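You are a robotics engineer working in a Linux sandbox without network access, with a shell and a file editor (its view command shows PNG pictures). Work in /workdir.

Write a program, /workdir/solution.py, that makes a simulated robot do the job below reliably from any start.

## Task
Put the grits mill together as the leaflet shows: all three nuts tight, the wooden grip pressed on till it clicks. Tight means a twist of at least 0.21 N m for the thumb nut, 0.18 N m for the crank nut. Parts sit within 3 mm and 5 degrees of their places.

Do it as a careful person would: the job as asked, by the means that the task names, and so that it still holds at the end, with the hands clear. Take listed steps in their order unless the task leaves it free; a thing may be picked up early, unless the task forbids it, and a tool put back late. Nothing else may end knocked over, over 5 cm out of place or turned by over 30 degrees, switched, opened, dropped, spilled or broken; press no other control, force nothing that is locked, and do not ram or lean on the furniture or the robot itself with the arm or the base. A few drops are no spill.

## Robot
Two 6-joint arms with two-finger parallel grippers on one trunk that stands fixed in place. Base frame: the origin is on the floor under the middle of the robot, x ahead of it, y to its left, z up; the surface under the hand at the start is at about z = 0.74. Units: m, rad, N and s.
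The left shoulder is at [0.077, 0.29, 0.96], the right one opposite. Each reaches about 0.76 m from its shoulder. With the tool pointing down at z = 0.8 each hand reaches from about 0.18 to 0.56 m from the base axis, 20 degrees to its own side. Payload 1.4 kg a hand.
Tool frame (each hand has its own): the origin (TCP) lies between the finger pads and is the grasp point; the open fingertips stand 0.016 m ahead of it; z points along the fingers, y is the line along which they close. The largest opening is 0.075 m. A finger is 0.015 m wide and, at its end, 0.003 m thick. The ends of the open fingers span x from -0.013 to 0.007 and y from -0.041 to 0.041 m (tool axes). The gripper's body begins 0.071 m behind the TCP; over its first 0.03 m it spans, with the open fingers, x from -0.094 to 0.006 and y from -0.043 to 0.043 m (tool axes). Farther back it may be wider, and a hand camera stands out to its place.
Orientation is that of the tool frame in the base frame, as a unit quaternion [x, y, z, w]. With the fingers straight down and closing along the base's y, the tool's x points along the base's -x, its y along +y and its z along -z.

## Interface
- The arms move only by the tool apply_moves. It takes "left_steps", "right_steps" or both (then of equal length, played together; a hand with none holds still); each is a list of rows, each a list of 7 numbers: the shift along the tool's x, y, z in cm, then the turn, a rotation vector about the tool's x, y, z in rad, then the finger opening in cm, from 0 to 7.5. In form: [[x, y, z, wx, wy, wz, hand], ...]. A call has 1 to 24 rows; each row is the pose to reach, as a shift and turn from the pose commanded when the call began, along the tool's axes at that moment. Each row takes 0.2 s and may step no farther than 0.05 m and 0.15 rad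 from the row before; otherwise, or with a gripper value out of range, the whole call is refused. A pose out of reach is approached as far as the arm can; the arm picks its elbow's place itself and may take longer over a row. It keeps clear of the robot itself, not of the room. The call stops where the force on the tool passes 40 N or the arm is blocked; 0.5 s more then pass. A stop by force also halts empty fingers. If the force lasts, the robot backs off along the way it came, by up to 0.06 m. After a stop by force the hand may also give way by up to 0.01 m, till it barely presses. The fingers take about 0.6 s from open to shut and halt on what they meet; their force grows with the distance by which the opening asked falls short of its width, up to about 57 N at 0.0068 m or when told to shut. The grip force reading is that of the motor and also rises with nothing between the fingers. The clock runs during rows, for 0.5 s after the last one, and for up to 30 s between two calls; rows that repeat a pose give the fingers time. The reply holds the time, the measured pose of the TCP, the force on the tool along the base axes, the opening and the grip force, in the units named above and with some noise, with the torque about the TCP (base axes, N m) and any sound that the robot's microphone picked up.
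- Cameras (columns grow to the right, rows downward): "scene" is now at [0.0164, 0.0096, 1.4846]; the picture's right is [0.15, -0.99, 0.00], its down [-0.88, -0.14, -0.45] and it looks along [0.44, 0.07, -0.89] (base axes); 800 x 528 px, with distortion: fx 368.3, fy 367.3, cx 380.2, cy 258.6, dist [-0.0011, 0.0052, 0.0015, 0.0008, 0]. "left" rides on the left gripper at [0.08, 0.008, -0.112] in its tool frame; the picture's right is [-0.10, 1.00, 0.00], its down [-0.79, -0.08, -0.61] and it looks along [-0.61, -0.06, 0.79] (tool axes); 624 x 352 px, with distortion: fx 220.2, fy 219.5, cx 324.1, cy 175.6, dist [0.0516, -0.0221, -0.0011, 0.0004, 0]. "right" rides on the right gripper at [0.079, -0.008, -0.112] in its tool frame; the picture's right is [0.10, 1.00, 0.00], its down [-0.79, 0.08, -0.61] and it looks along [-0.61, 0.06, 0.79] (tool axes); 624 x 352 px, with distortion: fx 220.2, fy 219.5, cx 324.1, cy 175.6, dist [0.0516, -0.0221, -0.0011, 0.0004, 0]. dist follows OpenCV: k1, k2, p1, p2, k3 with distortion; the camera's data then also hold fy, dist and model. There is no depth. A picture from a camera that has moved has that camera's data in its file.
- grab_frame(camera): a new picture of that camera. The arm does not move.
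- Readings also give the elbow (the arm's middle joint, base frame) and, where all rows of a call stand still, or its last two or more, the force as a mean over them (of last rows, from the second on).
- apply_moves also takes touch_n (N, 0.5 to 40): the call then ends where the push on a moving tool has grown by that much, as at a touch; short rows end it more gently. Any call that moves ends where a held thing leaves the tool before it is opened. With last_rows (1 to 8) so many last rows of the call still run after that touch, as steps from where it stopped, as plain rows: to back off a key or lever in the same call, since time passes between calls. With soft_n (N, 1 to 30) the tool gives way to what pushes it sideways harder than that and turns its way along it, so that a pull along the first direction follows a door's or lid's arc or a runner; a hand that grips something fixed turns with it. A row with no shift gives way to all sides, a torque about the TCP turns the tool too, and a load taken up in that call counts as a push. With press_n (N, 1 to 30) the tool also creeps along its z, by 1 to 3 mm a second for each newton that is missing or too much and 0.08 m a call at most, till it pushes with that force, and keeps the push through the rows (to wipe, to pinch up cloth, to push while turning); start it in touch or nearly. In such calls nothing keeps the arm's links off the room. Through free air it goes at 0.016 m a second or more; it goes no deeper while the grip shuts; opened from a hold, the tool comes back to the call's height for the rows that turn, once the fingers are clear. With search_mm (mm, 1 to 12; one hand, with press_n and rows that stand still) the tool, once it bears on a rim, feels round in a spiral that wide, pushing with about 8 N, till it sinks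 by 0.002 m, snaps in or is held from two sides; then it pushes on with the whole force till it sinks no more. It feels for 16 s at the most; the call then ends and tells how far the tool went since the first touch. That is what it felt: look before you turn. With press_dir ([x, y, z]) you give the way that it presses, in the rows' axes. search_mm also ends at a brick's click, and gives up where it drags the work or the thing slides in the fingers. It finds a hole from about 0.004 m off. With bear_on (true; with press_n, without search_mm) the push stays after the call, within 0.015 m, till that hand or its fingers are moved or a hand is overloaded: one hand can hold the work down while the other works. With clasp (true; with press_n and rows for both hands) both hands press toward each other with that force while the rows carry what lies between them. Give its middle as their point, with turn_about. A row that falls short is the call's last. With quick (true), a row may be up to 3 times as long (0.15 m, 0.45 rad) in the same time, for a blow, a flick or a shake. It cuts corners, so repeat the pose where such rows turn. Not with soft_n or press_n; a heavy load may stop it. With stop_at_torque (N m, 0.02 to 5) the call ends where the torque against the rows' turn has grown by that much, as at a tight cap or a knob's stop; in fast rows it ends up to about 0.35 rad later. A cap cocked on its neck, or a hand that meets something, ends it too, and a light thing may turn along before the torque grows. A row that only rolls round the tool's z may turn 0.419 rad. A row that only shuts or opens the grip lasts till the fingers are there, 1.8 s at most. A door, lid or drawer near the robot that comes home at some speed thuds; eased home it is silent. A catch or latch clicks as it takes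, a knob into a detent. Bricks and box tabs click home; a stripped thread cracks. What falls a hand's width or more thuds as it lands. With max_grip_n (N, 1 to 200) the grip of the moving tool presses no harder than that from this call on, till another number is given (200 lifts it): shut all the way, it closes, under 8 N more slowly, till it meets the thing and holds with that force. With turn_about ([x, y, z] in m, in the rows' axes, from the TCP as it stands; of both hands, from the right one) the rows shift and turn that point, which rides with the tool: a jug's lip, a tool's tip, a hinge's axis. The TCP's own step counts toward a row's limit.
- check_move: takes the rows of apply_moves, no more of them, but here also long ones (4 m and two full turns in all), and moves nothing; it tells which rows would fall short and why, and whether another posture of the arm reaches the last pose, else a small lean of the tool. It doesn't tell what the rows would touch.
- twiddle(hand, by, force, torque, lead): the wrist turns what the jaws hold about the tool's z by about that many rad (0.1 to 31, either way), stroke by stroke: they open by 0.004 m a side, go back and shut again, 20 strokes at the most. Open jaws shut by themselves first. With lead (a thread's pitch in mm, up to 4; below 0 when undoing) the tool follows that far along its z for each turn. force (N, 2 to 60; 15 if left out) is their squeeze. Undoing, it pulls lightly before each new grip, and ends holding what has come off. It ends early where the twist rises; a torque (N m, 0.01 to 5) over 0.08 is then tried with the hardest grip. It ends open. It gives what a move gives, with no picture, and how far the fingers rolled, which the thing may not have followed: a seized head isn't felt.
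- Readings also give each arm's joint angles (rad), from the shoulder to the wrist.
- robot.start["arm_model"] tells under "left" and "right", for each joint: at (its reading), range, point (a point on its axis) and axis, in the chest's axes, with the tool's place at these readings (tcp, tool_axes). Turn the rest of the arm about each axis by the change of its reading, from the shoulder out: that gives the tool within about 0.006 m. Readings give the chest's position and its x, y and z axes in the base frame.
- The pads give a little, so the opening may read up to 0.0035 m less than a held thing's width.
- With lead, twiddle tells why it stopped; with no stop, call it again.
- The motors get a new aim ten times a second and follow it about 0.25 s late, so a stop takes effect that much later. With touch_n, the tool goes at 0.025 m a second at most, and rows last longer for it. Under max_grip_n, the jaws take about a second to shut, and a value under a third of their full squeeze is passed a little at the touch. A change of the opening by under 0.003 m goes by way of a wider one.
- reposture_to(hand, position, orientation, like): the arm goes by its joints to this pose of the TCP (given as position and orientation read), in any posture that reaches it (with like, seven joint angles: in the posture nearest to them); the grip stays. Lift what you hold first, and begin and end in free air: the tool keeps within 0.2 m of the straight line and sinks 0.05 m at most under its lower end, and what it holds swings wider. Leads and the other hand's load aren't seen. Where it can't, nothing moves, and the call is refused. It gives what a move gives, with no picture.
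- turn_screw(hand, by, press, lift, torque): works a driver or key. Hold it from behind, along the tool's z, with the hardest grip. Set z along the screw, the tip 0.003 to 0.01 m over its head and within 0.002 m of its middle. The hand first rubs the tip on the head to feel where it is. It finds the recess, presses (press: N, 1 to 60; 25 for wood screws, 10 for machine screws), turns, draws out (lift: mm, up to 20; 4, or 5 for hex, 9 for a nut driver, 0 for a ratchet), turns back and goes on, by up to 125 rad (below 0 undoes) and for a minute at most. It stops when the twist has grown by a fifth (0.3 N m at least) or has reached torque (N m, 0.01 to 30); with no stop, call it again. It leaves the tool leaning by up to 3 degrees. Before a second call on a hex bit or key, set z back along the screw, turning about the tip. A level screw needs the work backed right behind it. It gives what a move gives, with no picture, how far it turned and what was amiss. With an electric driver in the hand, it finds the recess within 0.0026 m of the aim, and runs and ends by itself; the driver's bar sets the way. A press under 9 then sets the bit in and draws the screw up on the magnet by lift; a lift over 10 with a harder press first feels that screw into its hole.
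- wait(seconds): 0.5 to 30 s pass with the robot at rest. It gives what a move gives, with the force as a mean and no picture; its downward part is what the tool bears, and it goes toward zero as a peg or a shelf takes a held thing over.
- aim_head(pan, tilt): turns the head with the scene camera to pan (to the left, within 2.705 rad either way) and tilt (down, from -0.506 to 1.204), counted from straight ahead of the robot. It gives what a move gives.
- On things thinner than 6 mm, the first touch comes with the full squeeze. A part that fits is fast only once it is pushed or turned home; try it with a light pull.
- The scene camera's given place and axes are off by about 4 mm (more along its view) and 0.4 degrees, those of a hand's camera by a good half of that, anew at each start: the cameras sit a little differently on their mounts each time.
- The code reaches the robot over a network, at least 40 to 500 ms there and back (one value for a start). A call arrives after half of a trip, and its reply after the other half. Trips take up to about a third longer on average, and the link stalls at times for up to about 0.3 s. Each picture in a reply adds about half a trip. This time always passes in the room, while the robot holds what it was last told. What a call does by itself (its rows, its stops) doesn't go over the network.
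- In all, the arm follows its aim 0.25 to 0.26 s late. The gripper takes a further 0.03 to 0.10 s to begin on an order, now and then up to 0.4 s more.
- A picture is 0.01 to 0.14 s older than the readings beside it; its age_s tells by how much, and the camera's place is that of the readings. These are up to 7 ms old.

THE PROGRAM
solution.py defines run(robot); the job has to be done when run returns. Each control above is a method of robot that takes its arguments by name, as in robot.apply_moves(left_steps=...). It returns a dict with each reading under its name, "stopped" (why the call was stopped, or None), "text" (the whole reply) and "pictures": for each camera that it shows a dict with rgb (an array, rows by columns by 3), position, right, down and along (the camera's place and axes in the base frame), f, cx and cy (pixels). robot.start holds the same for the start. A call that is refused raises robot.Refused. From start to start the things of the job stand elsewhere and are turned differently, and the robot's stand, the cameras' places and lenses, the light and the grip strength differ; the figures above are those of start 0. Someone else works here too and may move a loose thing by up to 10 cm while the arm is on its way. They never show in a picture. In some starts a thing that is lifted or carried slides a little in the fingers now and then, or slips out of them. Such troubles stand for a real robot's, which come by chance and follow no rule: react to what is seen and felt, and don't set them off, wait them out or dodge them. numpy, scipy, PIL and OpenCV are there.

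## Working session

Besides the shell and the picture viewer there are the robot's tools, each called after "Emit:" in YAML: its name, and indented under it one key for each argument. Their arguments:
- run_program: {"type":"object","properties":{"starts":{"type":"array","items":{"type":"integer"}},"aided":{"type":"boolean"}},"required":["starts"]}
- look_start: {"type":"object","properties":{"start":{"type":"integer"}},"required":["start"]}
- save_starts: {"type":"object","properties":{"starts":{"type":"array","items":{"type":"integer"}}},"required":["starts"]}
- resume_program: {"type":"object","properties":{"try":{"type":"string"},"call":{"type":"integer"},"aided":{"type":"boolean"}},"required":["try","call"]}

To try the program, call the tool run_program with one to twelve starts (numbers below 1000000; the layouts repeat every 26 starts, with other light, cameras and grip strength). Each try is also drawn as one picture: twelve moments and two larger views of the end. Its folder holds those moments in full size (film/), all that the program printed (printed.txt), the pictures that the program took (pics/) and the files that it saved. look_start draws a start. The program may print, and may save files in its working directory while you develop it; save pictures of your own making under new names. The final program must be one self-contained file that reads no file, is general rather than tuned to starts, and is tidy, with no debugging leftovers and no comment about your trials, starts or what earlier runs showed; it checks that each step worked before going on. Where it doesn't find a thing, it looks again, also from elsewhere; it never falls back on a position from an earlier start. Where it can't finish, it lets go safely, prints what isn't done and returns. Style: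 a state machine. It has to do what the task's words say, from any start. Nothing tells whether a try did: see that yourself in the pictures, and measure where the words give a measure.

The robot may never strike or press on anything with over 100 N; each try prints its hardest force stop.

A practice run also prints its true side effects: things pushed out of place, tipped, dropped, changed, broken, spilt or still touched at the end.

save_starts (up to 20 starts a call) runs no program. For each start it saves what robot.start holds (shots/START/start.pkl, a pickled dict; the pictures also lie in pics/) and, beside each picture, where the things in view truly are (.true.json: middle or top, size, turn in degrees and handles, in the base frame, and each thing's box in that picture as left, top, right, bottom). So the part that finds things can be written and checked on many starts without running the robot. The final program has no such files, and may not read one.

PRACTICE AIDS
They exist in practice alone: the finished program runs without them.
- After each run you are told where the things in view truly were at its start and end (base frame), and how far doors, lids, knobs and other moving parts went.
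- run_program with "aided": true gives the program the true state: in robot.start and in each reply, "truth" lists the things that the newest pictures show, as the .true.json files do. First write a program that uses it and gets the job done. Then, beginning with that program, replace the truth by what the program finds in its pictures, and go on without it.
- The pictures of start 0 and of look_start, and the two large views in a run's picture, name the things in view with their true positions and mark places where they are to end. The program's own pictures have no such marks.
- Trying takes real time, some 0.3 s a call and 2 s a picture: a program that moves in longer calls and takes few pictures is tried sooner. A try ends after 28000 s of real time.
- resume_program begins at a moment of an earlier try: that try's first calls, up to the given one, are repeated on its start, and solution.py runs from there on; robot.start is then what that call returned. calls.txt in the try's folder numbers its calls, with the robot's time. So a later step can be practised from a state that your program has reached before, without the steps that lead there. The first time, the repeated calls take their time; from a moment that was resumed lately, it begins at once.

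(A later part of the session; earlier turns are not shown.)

View /workdir/v/a.png

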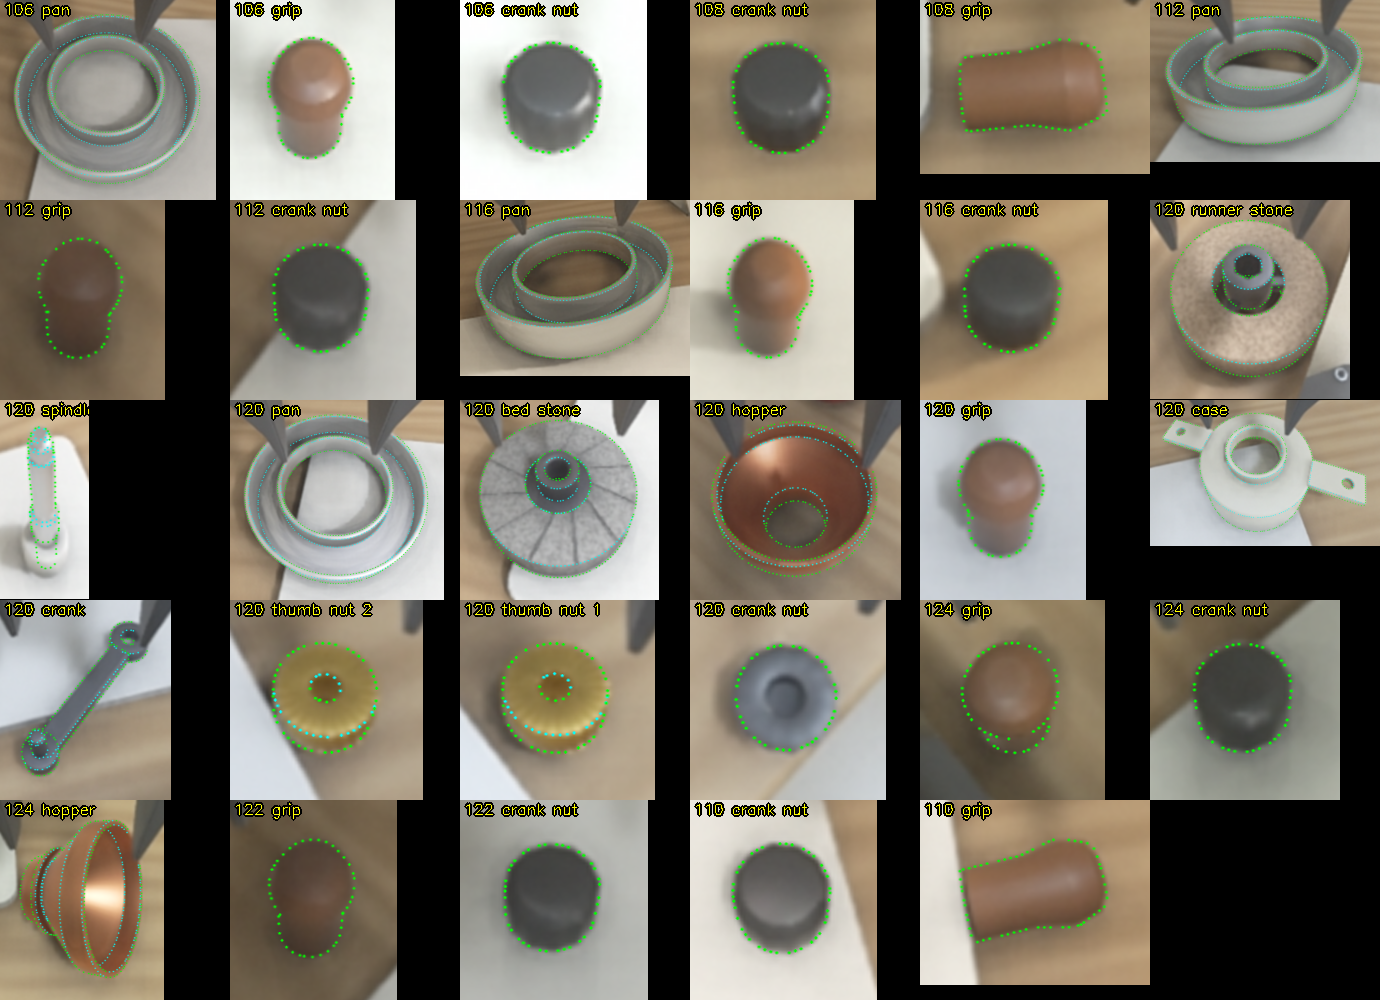

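```bash
cd /workdir/dev; cat build.sh; wc -l src/*; cat src/10_base.py src/20_shapes.py
```

```text
#!/bin/bash
# usage: build.sh [extra files appended]
cd /workdir
python - "$@" <<'P'
import sys,glob
parts=[open(f).read().strip('\n') for f in sorted(glob.glob('dev/src/*.py'))]
core='\n\n\n'.join(parts)+'\n'
open('dev/core.py','w').write(core)
open('solution.py','w').write(core+''.join('\n\n'+open(f).read() for f in sys.argv[1:]))
P
  171 src/10_base.py
  235 src/20_shapes.py
  298 src/30_view.py
  151 src/40_world.py
  206 src/45_eyes.py
  177 src/50_arm.py
 1238 total
"""Put the grits mill together with two arms.

The cameras find every part by its colour and fit a model of its edges to the picture. One
filter holds the poses of the parts together with the errors of the arms and cameras. A planner
picks the hand and the grasp, and sets a part down in between where one grasp cannot do it.
The state machine at the end of the file works through the leaflet and checks each step.

Units are m, rad and N, except in the drawings of the parts, which are in mm.
"""
import copy
import enum
from collections import Counter, namedtuple
from dataclasses import dataclass
from functools import cache, cached_property
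from itertools import product

import cv2
import numpy as np
from numpy.linalg import inv, norm
from scipy.spatial import cKDTree
from scipy.spatial.transform import Rotation

PI = np.pi
TABLE = 0.74
STAND_FRONT, STAND_TOP = 0.16, 0.9
SIDES = {"left": 1.0, "right": -1.0}


class Setback(Exception):
    """A step did not work out."""


# ---------------------------------------------------------------------------- rigid motions

def shift(x=0.0, y=0.0, z=0.0):
    return np.array([[1, 0, 0, x], [0, 1, 0, y], [0, 0, 1, z], [0, 0, 0, 1.0]])


def turn_x(angle):
    c, s = np.cos(angle), np.sin(angle)
    return np.array([[1, 0, 0, 0], [0, c, -s, 0], [0, s, c, 0], [0, 0, 0, 1]])


def turn_y(angle):
    c, s = np.cos(angle), np.sin(angle)
    return np.array([[c, 0, s, 0], [0, 1, 0, 0], [-s, 0, c, 0], [0, 0, 0, 1]])


def turn_z(angle):
    c, s = np.cos(angle), np.sin(angle)
    return np.array([[c, -s, 0, 0], [s, c, 0, 0], [0, 0, 1, 0], [0, 0, 0, 1]])


def spin(centre, angle):
    """A turn about the vertical through centre."""
    return shift(*centre[:2]) @ turn_z(angle) @ shift(-centre[0], -centre[1])


def from_twist(twist):
    pose = shift(*twist[:3])
    pose[:3, :3] = cv2.Rodrigues(np.array(twist[3:], float))[0]
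    return pose


def to_twist(pose):
    return np.r_[pose[:3, 3], Rotation.from_matrix(pose[:3, :3]).as_rotvec()]


def adjoint(pose):
    rotation = pose[:3, :3]
    return np.block([[rotation, np.cross(pose[:3, 3], rotation.T).T],
                     [np.zeros((3, 3)), rotation]])


def apply(pose, points):
    return np.asarray(points) @ pose[:3, :3].T + pose[:3, 3]


def unit(vectors):
    return vectors / np.maximum(norm(vectors, axis=-1, keepdims=True), 1e-18)


def yaw_of(pose):
    return np.arctan2(pose[1, 0], pose[0, 0])


def tilt_of(pose):
    return np.arccos(np.clip(pose[2, 2], -1, 1))


def levelled(pose):
    return shift(*pose[:3, 3]) @ turn_z(yaw_of(pose))


def wrap(angle, period=2 * PI):
    return (angle + period / 2) % period - period / 2


def around(count, period=2 * PI):
    return np.arange(count) * period / count


# ---------------------------------------------------------------------------- the arms' geometry

UPPER_ARM, FOREARM, ELBOW_BEND, WRIST = 0.264, 0.25224, 0.24017, 0.074
WRIST_TO_TOOL = np.array([0.044, 0.0, 0.1664])
JOINT_LOW = np.array([-2.583, -1.535, 0.035, -1.535, 0.035, -2.059])
JOINT_HIGH = np.array([3.019, 2.059, 3.054, 1.535, 3.106, 2.059])


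def shoulder(side):
    return np.array([0.06, 0.3 * SIDES[side], 0.96])


def bearing(side, point):
    """The direction from the arm's first axis to a point."""
    x, y = point[:2] - shoulder(side)[:2]
    return np.arctan2(y, x)


def forward(side, joints):
    """The tool's pose, and the twist about the base origin that each joint gives it."""
    sign = -SIDES[side]
    links = [(shoulder(side), 2, sign, 0), ((0.02, 0, 0), 1, 1, 0), ((0, 0, UPPER_ARM), 1, 1, 0),
             ((-0.06, 0, 0.245), 1, 1, 0), ((0, 0, WRIST), 0, sign, PI / 2),
             ((0, 0, 0), 2, sign, 0)]
    pose, points, axes = np.eye(4), [], []
    for angle, (offset, axis, way, zero) in zip(joints, links):
        pose = pose @ shift(*offset) @ (turn_x, turn_y, turn_z)[axis](way * (angle - zero))
        points.append(pose[:3, 3])
        axes.append(way * pose[:3, axis])
    return pose @ shift(*WRIST_TO_TOOL), np.c_[np.cross(points, axes), axes].T


def inverse(side, poses):
    """The joint angles for tool poses; the arm is stretched where it is too short."""
    sign, axes = -SIDES[side], poses[..., :3, :3]
    x, y, z = np.moveaxis(poses[..., :3, 3] - axes @ WRIST_TO_TOOL - shoulder(side), -1, 0)
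    azimuth = np.arctan2(y, x)
    c, s = np.cos(azimuth)[..., None], np.sin(azimuth)[..., None]
    ahead = c * axes[..., 0, :] + s * axes[..., 1, :]
    aside = c * axes[..., 1, :] - s * axes[..., 0, :]
    pitch = np.arctan2(ahead[..., 2], axes[..., 2, 2]) % (2 * PI)
    lean = -np.arcsin(np.clip(aside[..., 2], -1, 1))
    roll = np.arctan2(aside[..., 0], aside[..., 1])
    out, up = np.hypot(x, y) - 0.02 - WRIST * np.sin(pitch), z - WRIST * np.cos(pitch)
    cosine = (out ** 2 + up ** 2 - UPPER_ARM ** 2 - FOREARM ** 2) / (2 * UPPER_ARM * FOREARM)
    bend = np.arccos(np.clip(cosine, -1, 1))
    lift = np.arctan2(out, up) - np.angle(UPPER_ARM + FOREARM * np.exp(1j * bend))
    elbow = bend + ELBOW_BEND
    return np.stack([sign * azimuth, lift, elbow, pitch - lift - elbow,
                     PI / 2 + sign * lean, sign * roll], -1)


def slack(joints):
    """How far postures are from the joints' ends and from a stretched arm."""
    return np.minimum(np.minimum(joints - JOINT_LOW, JOINT_HIGH - joints).min(-1),
                      (joints[..., 2] - ELBOW_BEND - 0.1) / 2)


def point_rates(side, joints, point):
    """The velocity that each joint gives a point which rides with the tool."""
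    twists = forward(side, joints)[1]
    return twists[:3] + np.cross(twists[3:].T, point).T


def pointing_down(point, yaw, pitch):
    """A tool pose with the fingers down, leaning by pitch toward the direction yaw."""
    return shift(*point) @ turn_z(yaw) @ turn_y(PI - pitch)


# ---------------------------------------------------------------------------- drawings of the parts

class Shape:
    """A solid made of lofts: stacks of rings that run up the outside and down the inside.

    The lofts of the body have the shape's colour, those of the trim any other. With smooth,
    only the outline shows in a picture; otherwise the creases do too.
    """

    def __init__(self, colour, body, trim=(), smooth=False):
        self.colour = colour
        quads, edges = [], []
        for rings in [*body, *trim]:
            here = np.array(rings) / 1000
            above, beside = np.roll(here, -1, 0), np.roll(here, -1, 1)
            across = np.roll(above, -1, 1)
            normal = unit(np.cross(across - here, above - beside))
            quads.append(np.stack([here, beside, across, above, normal], 2).reshape(-1, 5, 3))
            for edge in ([here, beside, normal, np.roll(normal, 1, 0)],
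                         [above, here, normal, np.roll(normal, 1, 1)]):
                edges.append(np.stack(edge, 2).reshape(-1, 4, 3))
        self.quads, self.normals = np.vstack(quads)[:, :4], np.vstack(quads)[:, 4]
        self.is_trim = np.arange(len(self.quads)) >= sum(map(len, quads[:len(body)]))
        start, end, left, right = np.vstack(edges).transpose(1, 0, 2)
        length, along = norm(end - start, axis=1), unit(end - start)
        bend = np.arctan2((np.cross(left, right) * along).sum(1), (left * right).sum(1))
        shows = (length > 1e-4) & ((bend > 0.01) | (bend < -0.5))
        counts = np.where(shows, np.ceil(length / 0.002), 0).astype(int)
        edge = np.repeat(np.arange(len(start)), counts)
        share = (np.arange(len(edge)) - (np.cumsum(counts) - counts)[edge] + 0.5) / counts[edge]
        self.points = start[edge] + (end - start)[edge] * share[:, None]
        self.steps = (end - start)[edge] / counts[edge, None]
        self.left, self.right, self.convex = left[edge], right[edge], bend[edge] > 0
        self.sharp = np.abs(bend[edge]) > (1.3 if smooth else 0.5)
        self.centre = (self.points.min(0) + self.points.max(0)) / 2
        self.radius = norm((self.points - self.centre)[:, :2], axis=1).max()
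        self.height = self.points[:, 2].max()

    @cache
    def cloud(self, spacing):
        """Points all over the surface."""
        patches = []
        for a, b, c, d in self.quads:
            u, v = (np.linspace(0, 1, int(size / spacing) + 2)[:, None]
                    for size in (max(norm(b - a), norm(c - d)), norm(d - a)))
            low, high = a + (b - a) * u, d + (c - d) * u
            patches.append((low + (high - low) * v[:, None]).reshape(-1, 3))
        points = np.vstack(patches)
        return points[np.unique(points // spacing, axis=0, return_index=True)[1]]


def circle(radius, z, count=24, x=0):
    angle = around(count)
    return np.c_[x + radius * np.cos(angle), radius * np.sin(angle), np.full(count, z)]


def hexagon(flats, z, count=24):
    return circle(flats / 2 / np.cos(around(count) % (PI / 3) - PI / 6), z, count)


def lathe(profile, count=24, x=0):
    return [circle(max(radius, 0.01), z, count, x) for radius, z in profile]


def oblong(x0, x1, half, corner, z):
    centres = [(x1 - corner, half - corner), (x0 + corner, half - corner),
               (x0 + corner, corner - half), (x1 - corner, corner - half)]
    return np.array([(x + corner * np.cos(angle), y + corner * np.sin(angle), z)
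                     for k, (x, y) in enumerate(centres)
                     for angle in (k + np.linspace(0, 1, 5)) * PI / 2])


def plate(x0, x1, half, corner, z0, z1, hole_x=0.0, hole=0.01):
    return [oblong(x0, x1, half, corner, z) for z in (z0, z1)] + [
        oblong(hole_x - hole, hole_x + hole, hole, 0.99 * hole, z) for z in (z1, z0)]


def finger(sign):
    """One finger, with its pad in the plane y = 0."""
    levels = [-70.5, -12.7, 0, 14.1]
    columns = [-84, -30.2, -18.3, -5.5], [5.3] * 4, [4.3, 0.9, 0, 0], [31.6, 7.6, 5.2, 2.7]
    sections = [(-20, -19.9, 10, 10.1, levels[0])]
    sections += [(*(np.interp(z, levels, column) for column in columns), z)
                 for z in (-70.5, -40, -12.7, -6, 0, 7, 14.1)]
    sections += [(-2, -1.9, 1, 1.1, levels[-1])]
    return Shape("black", [[np.array([[back, inner, z], [front, inner, z], [front, outer, z],
                                      [back, outer, z]])[::sign] * [1, sign, 1]
                            for back, front, inner, outer, z in sections]])


SHAPES = {
    "board": Shape("white", [plate(-125, 125, 150, 12, 0, 10)]),
    "socket": Shape("white", [lathe([(7, 0), (13.6, 0), (13.6, 30), (7, 30)])]),
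    "base": Shape(
        "red",
        [plate(-100, 100, 72, 22, 5, 13), lathe([(0, 13), (39.7, 13), (39.7, 33), (0, 33)], 48)]
        + [lathe([(0, 13), (8.5, 13), (8.5, 82.3), (0, 82.3)], x=x) for x in (-78, 78)],
        [[hexagon(25, 33), hexagon(25, 44.6), circle(6, 44.6), circle(6, 33)]]
        + [lathe([(0, 82.3), (3.8, 82.3), (3.8, 96), (2.8, 97), (0, 97)], 16, x)
           for x in (-78, 78)]),
    "pan": Shape("grey", [lathe([(41, 0), (63.6, 0), (66.1, 22), (63.7, 22), (61.2, 2.5),
                                 (43.4, 2.5), (43.4, 18), (41, 18)], 48)]),
    "bed stone": Shape("grey", [lathe([(19, 0), (45, 0), (45, 19.7), (19, 19.7)], 48)],
                       [lathe([(7.2, 10), (19, 10), (19, 19.7), (12, 19.7), (12, 34), (7.2, 34)])]),
    "spindle": Shape("steel", [lathe([(0, 0), (4.5, 0), (6, 2), (6, 48), (7.7, 48), (7.7, 68.6),
                                      (6, 69.6), (6, 126), (5.4, 126), (5.4, 136), (3.9, 136),
                                      (3.9, 142), (2.9, 143), (0, 143)], 16)]),
    "runner stone": Shape("sand", [lathe([(21, 0), (45, 0), (45, 21.3), (21, 21.3)], 48)],
                          [lathe([(7.6, 14), (14, 14), (14, 38), (7.6, 38)])]),
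    "case": Shape(
        "cream",
        [lathe([(48, 0), (51, 0), (51, 45.3), (26.4, 45.7), (26.4, 58), (22.6, 58), (22.6, 42.7),
                (48, 42.3)], 48),
         plate(49, 91, 12, 0.2, 42.8, 48, 78, 4.4), plate(-91, -49, 12, 0.2, 42.8, 48, -78, 4.4)]),
    "thumb nut": Shape("brass", [lathe([(4.1, 0), (7.3, 0), (7.3, 5.3), (13.8, 5.3), (13.8, 15),
                                        (4.1, 15)])]),
    "hopper": Shape("copper", [lathe([(19.2, 0), (21.4, 0), (21.4, 12.2), (26.8, 12.2),
                                      (26.8, 15.2), (21.4, 15.2), (21.4, 16), (43, 41.7), (43, 54),
                                      (40.4, 54), (40.4, 42.7), (19.2, 17)], 36)]),
    "crank": Shape("black", [lathe([(5.4, 0), (12, 0), (12, 9.7), (5.4, 9.7)]),
                             plate(10, 84, 6, 0.01, 0.7, 9.1, 40),
                             lathe([(0, 0), (9, 0), (9, 9.7), (3.8, 9.7), (3.8, 27), (2.8, 28),
                                    (0, 28)], x=84)]),
    "crank nut": Shape("black", [lathe([(0, 10), (4.2, 10), (4.2, 0), (12.5, 0), (12.5, 12.8),
                                        (10.2, 16), (0, 16)])], smooth=True),
    "grip": Shape("walnut", [lathe([(0, 20), (4.2, 20), (4.2, 0), (10.6, 0), (10.6, 18.6),
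                                    (13, 29.4), (13, 32), (9.3, 41), (0, 41)])], smooth=True),
    "finger+": finger(1),
    "finger-": finger(-1),
    "stand": Shape("black", [plate(0, 160, 460, 1, 880, 890)]),
    "palm": Shape("black", [plate(-94, 7, 62, 1, -135, -66)]),
}

# The range of log(R/G), log(B/G) and log(G) of each colour, beside the boards' white.
COLOURS = {
    "white": [(-0.03, 0.03), (-0.04, 0.03), (-0.5, 0.3)],
    "wood": [(0.08, 0.28), (-0.38, -0.19), (-1.2, 0.3)],
    "red": [(0.42, 1.1), (-0.17, 0.05), (-1.9, -0.5)],
    "copper": [(0.37, 0.8), (-0.52, -0.22), (-1.9, -0.3)],
    "brass": [(0.08, 0.42), (-1.2, -0.47), (-1.6, 0.1)],
    "walnut": [(0.2, 0.42), (-0.28, -0.1), (-1.8, -0.85)],
    "sand": [(0.1, 0.17), (-0.19, -0.1), (-1.0, -0.1)],
    "cream": [(0.0, 0.07), (-0.17, -0.075), (-0.8, 0.1)],
    "grey": [(-0.02, 0.06), (-0.08, 0.04), (-1.2, -0.42)],
    "steel": [(-0.02, 0.08), (-0.1, 0.04), (-0.9, -0.3)],
    "black": [(-0.05, 0.1), (-0.1, 0.1), (-2.5, -0.85)],
}


def kind_of(name):
    return name.rstrip(" 12")


def shape_of(name):
    return SHAPES[kind_of(name)]


@dataclass(frozen=True)
class Part:
    """What the job needs to know about a part; heights are above the base's feet."""
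    host: str = ""              # the part that it goes onto
    seat: float = 0.0           # height of its underside in the finished mill
    entry: float = 0.0          # height at which it first meets what guides it
    clear: float = 0.0          # height from which it must come straight down
    hold: tuple = (0, 0, 0)     # the point that the fingers take, in its own frame
    width: float = 0.0          # its thickness there
    weight: float = 0.0
    key: float = 0.0            # height at which its hexagon has to match
    thread: float = 0.0         # the pitch of its thread
    gap: float = 0.02           # how much wider than it the fingers open
    slope: float = 0.0          # the lean of the wall that they pinch
    rests: tuple = (0.0,)       # the tilts at which it lies still on level ground
    leans: float = 0.25         # how far the edge of a board may tilt it from those
    period: float = 0.0         # the turn after which it looks the same; 0 for a round part


PARTS = {
    "board": Part(leans=0, period=PI),
    "base": Part(hold=(0, 0, 0.043), width=0.026, leans=0, period=PI),
    "pan": Part("base", 0.014, 0.034, 0.11, (0, 0.0641, 0.015), 0.0024, 1.5,
                gap=0.016, slope=0.113),
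    "bed stone": Part("base", 0.034, 0.045, 0.11, (0, 0, 0.031), 0.024, 3.4, key=0.045),
    "spindle": Part("base", 0.02, 0.068, 0.11, (0, 0, 0.092), 0.012, 1.2,
                    rests=(PI / 2,), leans=0),
    "runner stone": Part("spindle", 0.054, 0.149, 0.177, (0, 0, 0.0335), 0.028, 3.4, key=0.075),
    "case": Part("base", 0.04, 0.054, 0.177, (0, 0, 0.056), 0.0525, 1.5, period=PI),
    "thumb nut": Part("base", 0.088, 0.097, 0.12, (0, 0, 0.011), 0.0275, 0.3, thread=0.00125,
                      gap=0.014, rests=(0, PI / 2, PI), leans=0.8),
    "hopper": Part("case", 0.086, 0.098, 0.177, (0, 0.0417, 0.052), 0.0026, 1.0,
                   gap=0.016, rests=(0, 1.05, PI)),
    "crank": Part("spindle", 0.146, 0.163, 0.18, (0.024, 0, 0.0095), 0.012, 0.8, key=0.156,
                  rests=(0, PI / 2, -PI / 2), leans=0.45, period=2 * PI),
    "crank nut": Part("spindle", 0.156, 0.163, 0.185, (0, 0, 0.0105), 0.025, 0.2, thread=0.00125,
                      gap=0.014, rests=(0, PI / 2, PI), leans=0.8),
    "grip": Part("crank", 0.156, 0.174, 0.19, (0, 0, 0.029), 0.025, 0.1,
                 rests=(0, 1.5), leans=0),
}
LEAFLET = ["pan", "bed stone", "spindle", "runner stone", "case", "thumb nut 1", "thumb nut 2",
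           "hopper", "crank", "crank nut", "grip"]
BOARDS = ["board 1", "board 2"]
OFF_AXIS = {"thumb nut 1": 0.078, "thumb nut 2": -0.078, "grip": 0.084}
SLABS = {"board": (0.125, 0.15, 0.01), "base": (0.1, 0.072, 0.013)}
SOCKET = np.array([0.08, 0.07, 0.01])


def part_of(name):
    return PARTS[kind_of(name)]


def seat_on_host(name):
    part = part_of(name)
    return shift(OFF_AXIS.get(name, 0), 0, part.seat - PARTS[part.host].seat)


def filled(radius, *spans):
    """Balls (x, y, z, radius) that fill a box."""
    return list(product(*(np.linspace(low + radius, high - radius,
                                      max(1, round((high - low) / radius / 1.3)))
                          for low, high in spans), [radius]))


@cache
def hand_balls(opening):
    """The room that a hand takes up: its body, camera, bracket, wrist and fingers."""
    balls = (filled(21, (-96, 9), (-60, 60), (-110, -67))
             + filled(20, (55, 113), (-28, 28), (-155, -94))
             + filled(40, (-88, 60), (-40, 40), (-190, -105))
             + filled(50, (-94, 6), (-50, 50), (-280, -140)))
    for z in (13.5, 10, 6, 1, -5, -12, -21, -32, -45, -60):
        radius = np.interp(z, (-60, -13, 13.5), (14, 4, 1.5))
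        back = np.interp(z, (-60, 13.5), (-96, -7))
        balls += [(x, way * (500 * opening + radius), z, radius)
                  for x, _ in filled(radius, (back, 6)) for way in (1, -1)]
    return np.array(balls) / 1000
```

```bash
cd /workdir/dev; cat src/30_view.py src/40_world.py
```

```text
# ---------------------------------------------------------------------------- pictures

Outline = namedtuple("Outline", "points pixels normals weights")


def paint(canvas, polygons, values):
    for polygon, value in zip(np.round(np.multiply(polygons, 8)).astype(np.int32), values):
        cv2.fillConvexPoly(canvas, polygon, float(value), shift=3)
    return canvas


def facing(shape, pose):
    """Which quads of a shape face a camera, in whose frame it has this pose."""
    return ((shape.quads[:, 0] - inv(pose)[:3, 3]) * shape.normals).sum(1) < 0


class View:
    """One picture. Its methods take points and poses in the camera's frame."""

    def __init__(self, camera, picture):
        self.camera = camera
        self.focal = np.array([picture["f"], picture.get("fy", picture["f"])])
        self.middle = np.array([picture["cx"], picture["cy"]])
        self.lens = np.array(picture.get("dist", np.zeros(5)), float)
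        left, _, right = np.linalg.svd(np.c_[picture["right"], picture["down"], picture["along"]])
        self.given = shift(*picture["position"])
        self.given[:3, :3] = left @ right
        self.image = cv2.GaussianBlur(np.asarray(picture["rgb"], np.float32), (0, 0), 0.5)
        self.size = np.array(self.image.shape[1::-1])
        self.cover = np.full(self.image.shape[:2], 9, np.float32)   # depth of what is in the way
        self.white = np.zeros(3, np.float32)
        self.colour_maps = {}

    def project(self, points):
        flat = np.clip(points[..., :2] / np.maximum(points[..., 2:], 1e-3), -9, 9)
        k1, k2, p1, p2, _ = self.lens
        r2 = np.minimum((flat ** 2).sum(-1, keepdims=True), 3.0)
        bent = flat * (1 + k1 * r2 + k2 * r2 ** 2 + 2 * flat @ [[p2], [p1]]) + r2 * [p2, p1]
        return bent * self.focal + self.middle

    def ray(self, pixel):
        ray = np.r_[(pixel - self.middle) / self.focal, 1]
        for _ in range(4):
            ray[:2] += (pixel - self.project(ray)) / self.focal
        return ray

    def sample(self, image, pixels):
        spot = np.clip(np.round(pixels).astype(int), 0, self.size - 1)
        return image[spot[..., 1], spot[..., 0]]

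    def shows(self, points):
        pixels = self.project(points)
        inside = ((pixels > 3) & (pixels < self.size - 4)).all(-1) & (points[..., 2] > 0.02)
        return inside & (points[..., 2] < self.sample(self.cover, pixels))

    def fullness(self, shape, pose):
        """1 for a shape that is mostly in sight, falling to 0 for a hidden one."""
        return min(1.0, np.sqrt(self.shows(apply(pose, shape.points[::5])).mean() / 0.8))

    def hide_behind(self, items):
        quads = np.vstack([apply(pose, shape.quads[facing(shape, pose)]) for shape, pose in items])
        quads = quads[quads[..., 2].min(1) > 0.01]
        depth = quads[..., 2].min(1)
        order = np.argsort(-depth)
        layer = paint(np.full_like(self.cover, 9), self.project(quads[order]), depth[order] + 0.002)
        self.cover = np.minimum(self.cover, cv2.erode(layer, np.ones((5, 5))))

    def hide_balls(self, centres, radii):
        for centre, radius in zip(centres, radii):
            if centre[2] > radius:
                ring = circle(radius, 0, 12) @ np.roll(np.linalg.svd([centre])[2], -1, 0)
                paint(self.cover, [self.project(centre + ring)], [0])

    @cached_property
    def tones(self):
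        red, green, blue = cv2.split(np.log(cv2.GaussianBlur(self.image, (0, 0), 0.6) + 8))
        return cv2.merge([red - green, blue - green, green])

    def likeness(self, colour):
        """How well each pixel has a colour, from 0 to 1."""
        if colour not in self.colour_maps:
            low, high = np.array(COLOURS[colour], np.float32).T + self.white
            off = (self.tones - np.clip(self.tones, low, high)) / np.float32([0.03, 0.035, 0.15])
            self.colour_maps[colour] = np.exp(-(off ** 2).sum(2))
        return self.colour_maps[colour]

    @cached_property
    def edge_maps(self):
        """How plainly an edge runs near each pixel, for eight directions of its normal."""
        soft = cv2.GaussianBlur(self.image, (0, 0), 0.7)
        down, right = np.gradient(soft, axis=(0, 1)) / (soft.mean(2, keepdims=True) + 25)
        power = (down ** 2 + right ** 2).sum(2) + 1e-9
        maps = []
        for angle in around(8, PI):
            share = ((right * np.cos(angle) + down * np.sin(angle)) ** 2).sum(2) / power
            maps.append(cv2.GaussianBlur(share ** 3 * power / (power + 0.04 ** 2), (0, 0), 1.0))
        return np.array(maps, np.float32)

    def outlines(self, items, gap=2.5):
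        """The edges that show of each (shape, pose), as points about gap pixels apart."""
        fronts = [facing(shape, pose) for shape, pose in items]
        quads = np.vstack([apply(pose, shape.quads[front])
                           for (shape, pose), front in zip(items, fronts)])
        planes = np.vstack([shape.normals[front] @ pose[:3, :3].T
                            for (shape, pose), front in zip(items, fronts)])
        ahead = quads[..., 2].min(1) > 0.005
        quads, planes = quads[ahead], planes[ahead]
        found = []
        for shape, pose in items:
            sight = shape.points - inv(pose)[:3, 3]
            left, right = (sight * shape.left).sum(1) < 0, (sight * shape.right).sum(1) < 0
            contour = (left != right) & shape.convex
            index = np.flatnonzero(contour | (left & right & shape.sharp))
            points = apply(pose, shape.points[index])
            pixels = self.project(points)
            along = self.project(points + shape.steps[index] @ pose[:3, :3].T) - pixels
            keep = np.diff(np.cumsum(norm(along, axis=1)) // gap, prepend=0) > 0
            keep &= self.shows(points)
            outward = unit(shape.left[index] + shape.right[index]) @ pose[:3, :3].T
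            lifted = points + 0.0002 * outward - 0.0012 * unit(points)
            keep[keep] = ~self.behind(lifted[keep], quads, planes)
            found.append(Outline(points[keep], pixels[keep], unit(along[keep, ::-1]) * [1, -1],
                                 np.where(contour[index[keep]], 1.0, 0.4)))
        return found

    @staticmethod
    def behind(points, quads, planes):
        spots, corners = points[:, :2] / points[:, 2:], quads[..., :2] / quads[..., 2:]
        (x0, y0), (x1, y1), (x, y) = corners.min(1).T, corners.max(1).T, spots.T[..., None]
        point, quad = np.nonzero((x >= x0) & (x <= x1) & (y >= y0) & (y <= y1))
        a = corners[quad] - spots[point, None]
        b = np.roll(a, -1, 1)
        within = (a[..., 0] * b[..., 1] <= a[..., 1] * b[..., 0]).all(1)
        beyond = (planes[quad] * (points[point] - quads[quad, 0])).sum(1) < -1e-5
        return np.bincount(point[within & beyond], minlength=len(points)) > 0

    def edges_near(self, outline, reach):
        """The offsets and strengths of the five plainest edges across each point of an outline."""
        offsets = np.arange(-reach - 1, reach + 1.01, 0.5)
        line = outline.pixels[:, None] + outline.normals[:, None] * offsets[:, None]
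        along = outline.normals[:, None, ::-1] * [-1, 1]
        profile = np.mean([cv2.remap(self.image, (line + step * along).astype(np.float32), None,
                                     cv2.INTER_CUBIC, borderMode=cv2.BORDER_REPLICATE)
                           for step in (-1.2, 0, 1.2)], axis=0)
        slope = norm(profile[:, 2:] - profile[:, :-2], axis=2)
        before, here, after = slope[:, :-2], slope[:, 1:-1], slope[:, 2:]
        at = offsets[2:-2] + 0.25 * (before - after) / np.minimum(before - 2 * here + after, -1e-6)
        peak = (here >= before) & (here > after)
        power = (peak * here / (profile[:, 2:-2].mean(2) + 25)) ** 2
        best = np.argsort(-power, 1)[:, :5]
        return (np.take_along_axis(at * peak, best, 1),
                np.take_along_axis(power / (power + 0.06 ** 2), best, 1))

    def support(self, outline):
        """How much of an outline the picture bears out, and how much there is of it."""
        if len(outline.points) == 0:
            return 0.0, 0.0
        offsets, strength = self.edges_near(outline, 2)
        return (strength * np.exp(-offsets ** 2)).max(1) @ outline.weights, outline.weights.sum()

    def colour_match(self, shape, pose, reach):
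        """The shape's colour inside its outline less that outside, for each shift up to reach."""
        front = facing(shape, pose)
        pixels = np.clip(self.project(apply(pose, shape.quads[front])), -50, self.size + 50)
        low = pixels.min((0, 1)).astype(int) - 6
        size = pixels.max((0, 1)).astype(int) + 7 - low
        drawn = paint(np.zeros(size[::-1], np.uint8), pixels - low, 1 + shape.is_trim[front])
        inside = (drawn == 1) & (cv2.erode(drawn, np.ones((2, 2))) > 0)
        outside = (drawn == 0) & (cv2.dilate(drawn, np.ones((9, 9))) > 0)
        crop = np.c_[np.eye(2), reach - low]
        seen = (self.cover > apply(pose, shape.centre)[2]).astype(np.float32)
        seen, like = (cv2.warpAffine(image, crop, tuple(map(int, size + 2 * reach)))
                      for image in (seen, self.likeness(shape.colour)))
        means = []
        for mask in (inside.astype(np.float32), outside.astype(np.float32)):
            total, count = (cv2.matchTemplate(image, mask, cv2.TM_CCORR)
                            for image in (like * seen, seen))
            means.append(total / np.maximum(count, 0.4 * mask.sum() + 1))
        return means[0] - 0.8 * means[1]

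    def best_shift(self, shape, pose, reach):
        """The shift in pixels that best lays a shape on the picture, and how well it does."""
        extent = norm(np.ptp(self.project(apply(pose, shape.points[::10])), axis=0))
        outline = self.outlines([(shape, pose)], max(2.5, extent / 20))[0]
        edges = np.zeros((2 * reach + 1,) * 2, np.float32)
        angles = np.arctan2(outline.normals[:, 1], outline.normals[:, 0])
        for pixel, angle, weight in zip(outline.pixels, angles, outline.weights):
            edge_map = self.edge_maps[round(angle * 8 / PI) % 8]
            edges += weight * cv2.getRectSubPix(edge_map, edges.shape, tuple(pixel))
        score = edges / (outline.weights.sum() + 3) + self.colour_match(shape, pose, reach)
        _, best, _, where = cv2.minMaxLoc(score)
        return np.array(where) - reach, best


# ---------------------------------------------------------------------------- the filter

COARSE, FINE = (12, 9, 6, 4, 2.5, 1.5, 1, 0.7), (4, 2.5, 1.5, 1, 0.7)


class Estimate:
    """A tree of uncertain frames with one joint covariance.

    Each node has six unknowns: a twist of its frame, or for an arm the errors of its joints.
    """

    def __init__(self, joints=()):
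        self.parent, self.frame, self.slot = {}, {}, {}
        self.joints, self.joint_errors = joints, {side: np.zeros(6) for side in joints}
        self.covariance = np.zeros((0, 0))

    def fork(self):
        """A copy that goes on following the same joint readings."""
        return copy.deepcopy(self, {id(self.joints): self.joints})

    def put(self, name, parent, frame, spread=0.0):
        """Set a node anew; spread holds the deviations of its twist."""
        if name not in self.slot:
            self.slot[name] = slice(len(self.covariance), len(self.covariance) + 6)
            self.covariance = np.pad(self.covariance, (0, 6))
        self.parent[name], self.frame[name] = parent, frame
        self.covariance[self.slot[name]] = self.covariance[:, self.slot[name]] = 0
        self.loosen(name, spread)

    def loosen(self, name, spread, axes=np.eye(4)):
        """Add doubt along and about axes, which are given in the node's frame."""
        scaled = adjoint(axes) * spread
        self.covariance[self.slot[name], self.slot[name]] += scaled @ scaled.T

    def locate(self, name):
        """A node's pose, and the twist that each unknown gives it."""
        if name is None:
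            return np.eye(4), np.zeros((6, len(self.covariance)))
        pose, rates = self.locate(self.parent[name])
        if name in self.joints:
            tool, twists = forward(name, self.joints[name] + self.joint_errors[name])
            rates[:, self.slot[name]] = adjoint(pose) @ twists
            return pose @ tool, rates
        pose = pose @ self.frame[name]
        rates[:, self.slot[name]] = adjoint(pose)
        return pose, rates

    def pose(self, name):
        return self.locate(name)[0]

    def outlines(self, view, names):
        to_camera = inv(self.pose(view.camera))
        return view.outlines([(shape_of(name), to_camera @ self.pose(name)) for name in names])

    def fit(self, view, names, widths):
        """Draw the named things onto the picture's edges, looking less widely each round."""
        count = len(self.covariance)
        moved, after = np.zeros(count), self.covariance
        for width in widths:
            outlines = self.outlines(view, names)
            outline = Outline(*map(np.concatenate, zip(*outlines)))
            if len(outline.points) == 0:
                break
            slopes = np.vstack([self.slopes(view, *pair) for pair in zip(names, outlines)])
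            offsets, strength = view.edges_near(outline, int(2.5 * width + 2))
            strength = strength ** 2 * outline.weights[:, None]
            step = np.zeros(count)
            for sigma in width * np.array([1, 0.8, 0.65]):
                share = strength * np.exp(-((offsets - (slopes @ step)[:, None]) / sigma) ** 2 / 2)
                share /= (share.sum(1, keepdims=True) + 0.15) * 2.5 * (sigma ** 2 + 0.1)
                information = (slopes.T * share.sum(1)) @ slopes
                gain = inv(np.eye(count) + self.covariance @ information)
                step = gain @ (self.covariance @ (slopes.T @ (share * offsets).sum(1)) - moved)
                after = gain @ self.covariance
            self.move(step)
            moved += step
        self.covariance = (after + after.T) / 2

    def shift_onto(self, view, name, reach):
        """Make a first rough step toward the place in the picture that suits a thing best."""
        outline = self.outlines(view, [name])[0]
        if len(outline.points) > 8:
            pose = inv(self.pose(view.camera)) @ self.pose(name)
            offsets = outline.normals @ view.best_shift(shape_of(name), pose, reach)[0]
            slopes = self.slopes(view, name, outline)
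            pull = self.covariance @ slopes.T * 2 / len(offsets)
            self.move(np.linalg.solve(np.eye(len(pull)) + pull @ slopes, pull @ offsets))

    def slopes(self, view, name, outline):
        """How far each unknown moves each point of an outline along its normal, in pixels."""
        camera, camera_rates = self.locate(view.camera)
        moved = view.project(outline.points[:, None] + 1e-6 * np.eye(3)) - outline.pixels[:, None]
        pull = (moved * outline.normals[:, None]).sum(2) @ camera[:3, :3].T / 1e-6
        wrench = np.c_[pull, np.cross(apply(camera, outline.points), pull)]
        return wrench @ (self.locate(name)[1] - camera_rates)

    def move(self, step):
        for name, slot in self.slot.items():
            if name in self.joints:
                self.joint_errors[name] = self.joint_errors[name] + step[slot]
            else:
                self.frame[name] = self.frame[name] @ from_twist(step[slot])


# ---------------------------------------------------------------------------- what is where

class Link:
    """The robot and its newest readings."""

    def __init__(self, robot):
        self.robot, self.joints = robot, {}
        self.note(robot.start)

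    def note(self, reading):
        self.reading = reading
        for side in SIDES:
            self.joints[side] = np.delete(reading[f"{side}_joint angles"], 2)
        return reading

    def call(self, control, **arguments):
        try:
            return self.note(getattr(self.robot, control)(**arguments))
        except self.robot.Refused as refusal:
            raise Setback(f"{control} was refused: {refusal}") from refusal

    def picture(self, camera):
        return self.robot.grab_frame(camera=camera)["pictures"][camera]


class Obstacles:
    """A cloud of points, the table, the robot's stand and any wall beside the table."""
    FAR = 0.08

    def __init__(self, cloud, table):
        self.tree, self.table = cKDTree(cloud, balanced_tree=False), table

    def gaps(self, poses, balls):
        """The free room round each ball at each pose."""
        centres = np.swapaxes(poses[..., :3, :3] @ balls[:, :3].T + poses[..., :3, 3:], -1, -2)
        x, y, z = np.moveaxis(centres, -1, 0)
        walls = np.minimum(self.table.left - y, y - self.table.right)
        stand = np.hypot(np.maximum(x - STAND_FRONT, 0), np.maximum(z - STAND_TOP, 0))
        things = self.tree.query(centres, eps=0.05, distance_upper_bound=self.FAR)[0]
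        return np.min([things, stand, walls, z - TABLE], axis=0) - balls[:, 3]


CELL = 0.004
GRID = np.dstack(np.meshgrid(np.arange(0.13, 0.95, CELL), np.arange(-0.8, 0.85, CELL),
                             indexing="ij"))


def at_height(spots, z):
    return np.concatenate([spots, np.full((*spots.shape[:-1], 1), z)], -1)


class Table:
    """The table's edges. At the back it ends where the leaflet or a wall stands on it."""

    def __init__(self, cells):
        xs, ys = GRID[:, 0, 0], GRID[0, :, 1]
        self.front = xs[cells.mean(1) > 0.1].min()
        self.right, self.left = ys[cells.mean(0) > 0.1][[0, -1]]
        self.back = np.c_[(cells * xs[:, None]).max(0), ys][(ys > self.right + 0.03)
                                                            & (ys < self.left - 0.03)]
        self.cloud = np.vstack([at_height(self.back + (0.45 * height, 0), TABLE + height)
                                for height in np.arange(0, 0.3, 0.01)])

    def inset(self, spots):
        """How far spots lie from the nearest edge."""
        x, y = spots[..., 0], spots[..., 1]
        back = np.interp(y, self.back[:, 1], self.back[:, 0])
        return np.min([x - self.front, back - x, y - self.right, self.left - y], axis=0)


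def put_thing(estimate, name, parent, pose, spread, axes=None):
    """Set a thing at a pose, with doubt along axes that are level through its middle if not given."""
    if axes is None:
        axes = shift(*apply(pose, shape_of(name).centre))
    estimate.put(name, parent, inv(estimate.pose(parent)) @ pose)
    estimate.loosen(name, spread, inv(pose) @ axes)
    if not part_of(name).period:
        roll = estimate.slot[name].stop - 1
        estimate.covariance[roll] = estimate.covariance[:, roll] = 0


class World:
    """Where the things and the arms truly are, as far as the pictures have shown it."""

    def __init__(self, link):
        self.link = link
        self.estimate = estimate = Estimate(link.joints)
        self.things, self.mill = [], []
        self.held = {}
        self.mounts = {}
        self.table = Table(np.ones(GRID.shape[:2], bool))
        estimate.put("head", None, np.eye(4))
        estimate.put("scene camera", "head", np.eye(4), (0.004, 0.004, 0.006, 0.007, 0.007, 0.007))
        for side in SIDES:
            given = View(side, link.reading["pictures"][side]).given
            self.mounts[side] = inv(forward(side, link.joints[side])[0]) @ given
            estimate.put(f"{side} foot", None, np.eye(4))
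            estimate.loosen(f"{side} foot", [0.005] * 3 + [0.004] * 3, shift(*shoulder(side)))
            estimate.put(side, f"{side} foot", None, (0.006, 0.005, 0.005, 0.03, 0.03, 0.03))
            estimate.put(f"{side} hand", side, np.eye(4))
            estimate.put(f"{side} camera", f"{side} hand", self.mounts[side],
                         (0.0025, 0.0025, 0.003, 0.004, 0.004, 0.004))

    def pose(self, name):
        return self.estimate.pose(name)

    def middle(self, name):
        return apply(self.pose(name), shape_of(name).centre)

    def seat(self, name):
        return self.pose(part_of(name).host) @ seat_on_host(name)

    def put(self, name, parent, pose, spread, axes=None):
        put_thing(self.estimate, name, parent, pose, spread, axes)
        if name not in self.things:
            self.things.append(name)

    def forget(self, name):
        self.things = [thing for thing in self.things if thing != name]

    def loose(self):
        return [name for name in self.things
                if name in LEAFLET and name not in [*self.mill, *self.held.values()]]

    def obstacles(self, without=()):
        clouds = [apply(self.pose(name), shape_of(name).cloud(0.003)) for name in self.things
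                  if name not in [*without, *self.held.values()]]
        return Obstacles(np.vstack([self.table.cloud, *clouds]), self.table)

    def ground(self, name, points):
        """The height of what would bear the named thing at each point."""
        height = np.full(points.shape[:-1], TABLE)
        for slab in self.things:
            if kind_of(slab) in SLABS and name in LEAFLET:
                *halves, top = SLABS[kind_of(slab)]
                over = (np.abs(apply(inv(self.pose(slab)), points)[..., :2]) < halves).all(-1)
                height[over] = TABLE + top
        return height

    def resting(self, name, pose, spot=None):
        """A pose let down onto the ground, with the thing's middle over spot."""
        if spot is not None:
            pose = shift(*(spot[:2] - apply(pose, shape_of(name).centre)[:2])) @ pose
        points = apply(pose, shape_of(name).points)
        return shift(z=(self.ground(name, points) - points[:, 2]).max()) @ pose

    def downhill(self, name, spot, margin):
        """The way that the ground falls under a thing at a spot; zero where it is level."""
        ring = circle(shape_of(name).radius + margin, 0)
        heights = self.ground(name, ring + np.r_[spot[:2], TABLE])
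        return unit((heights.max() - heights) @ ring)
```

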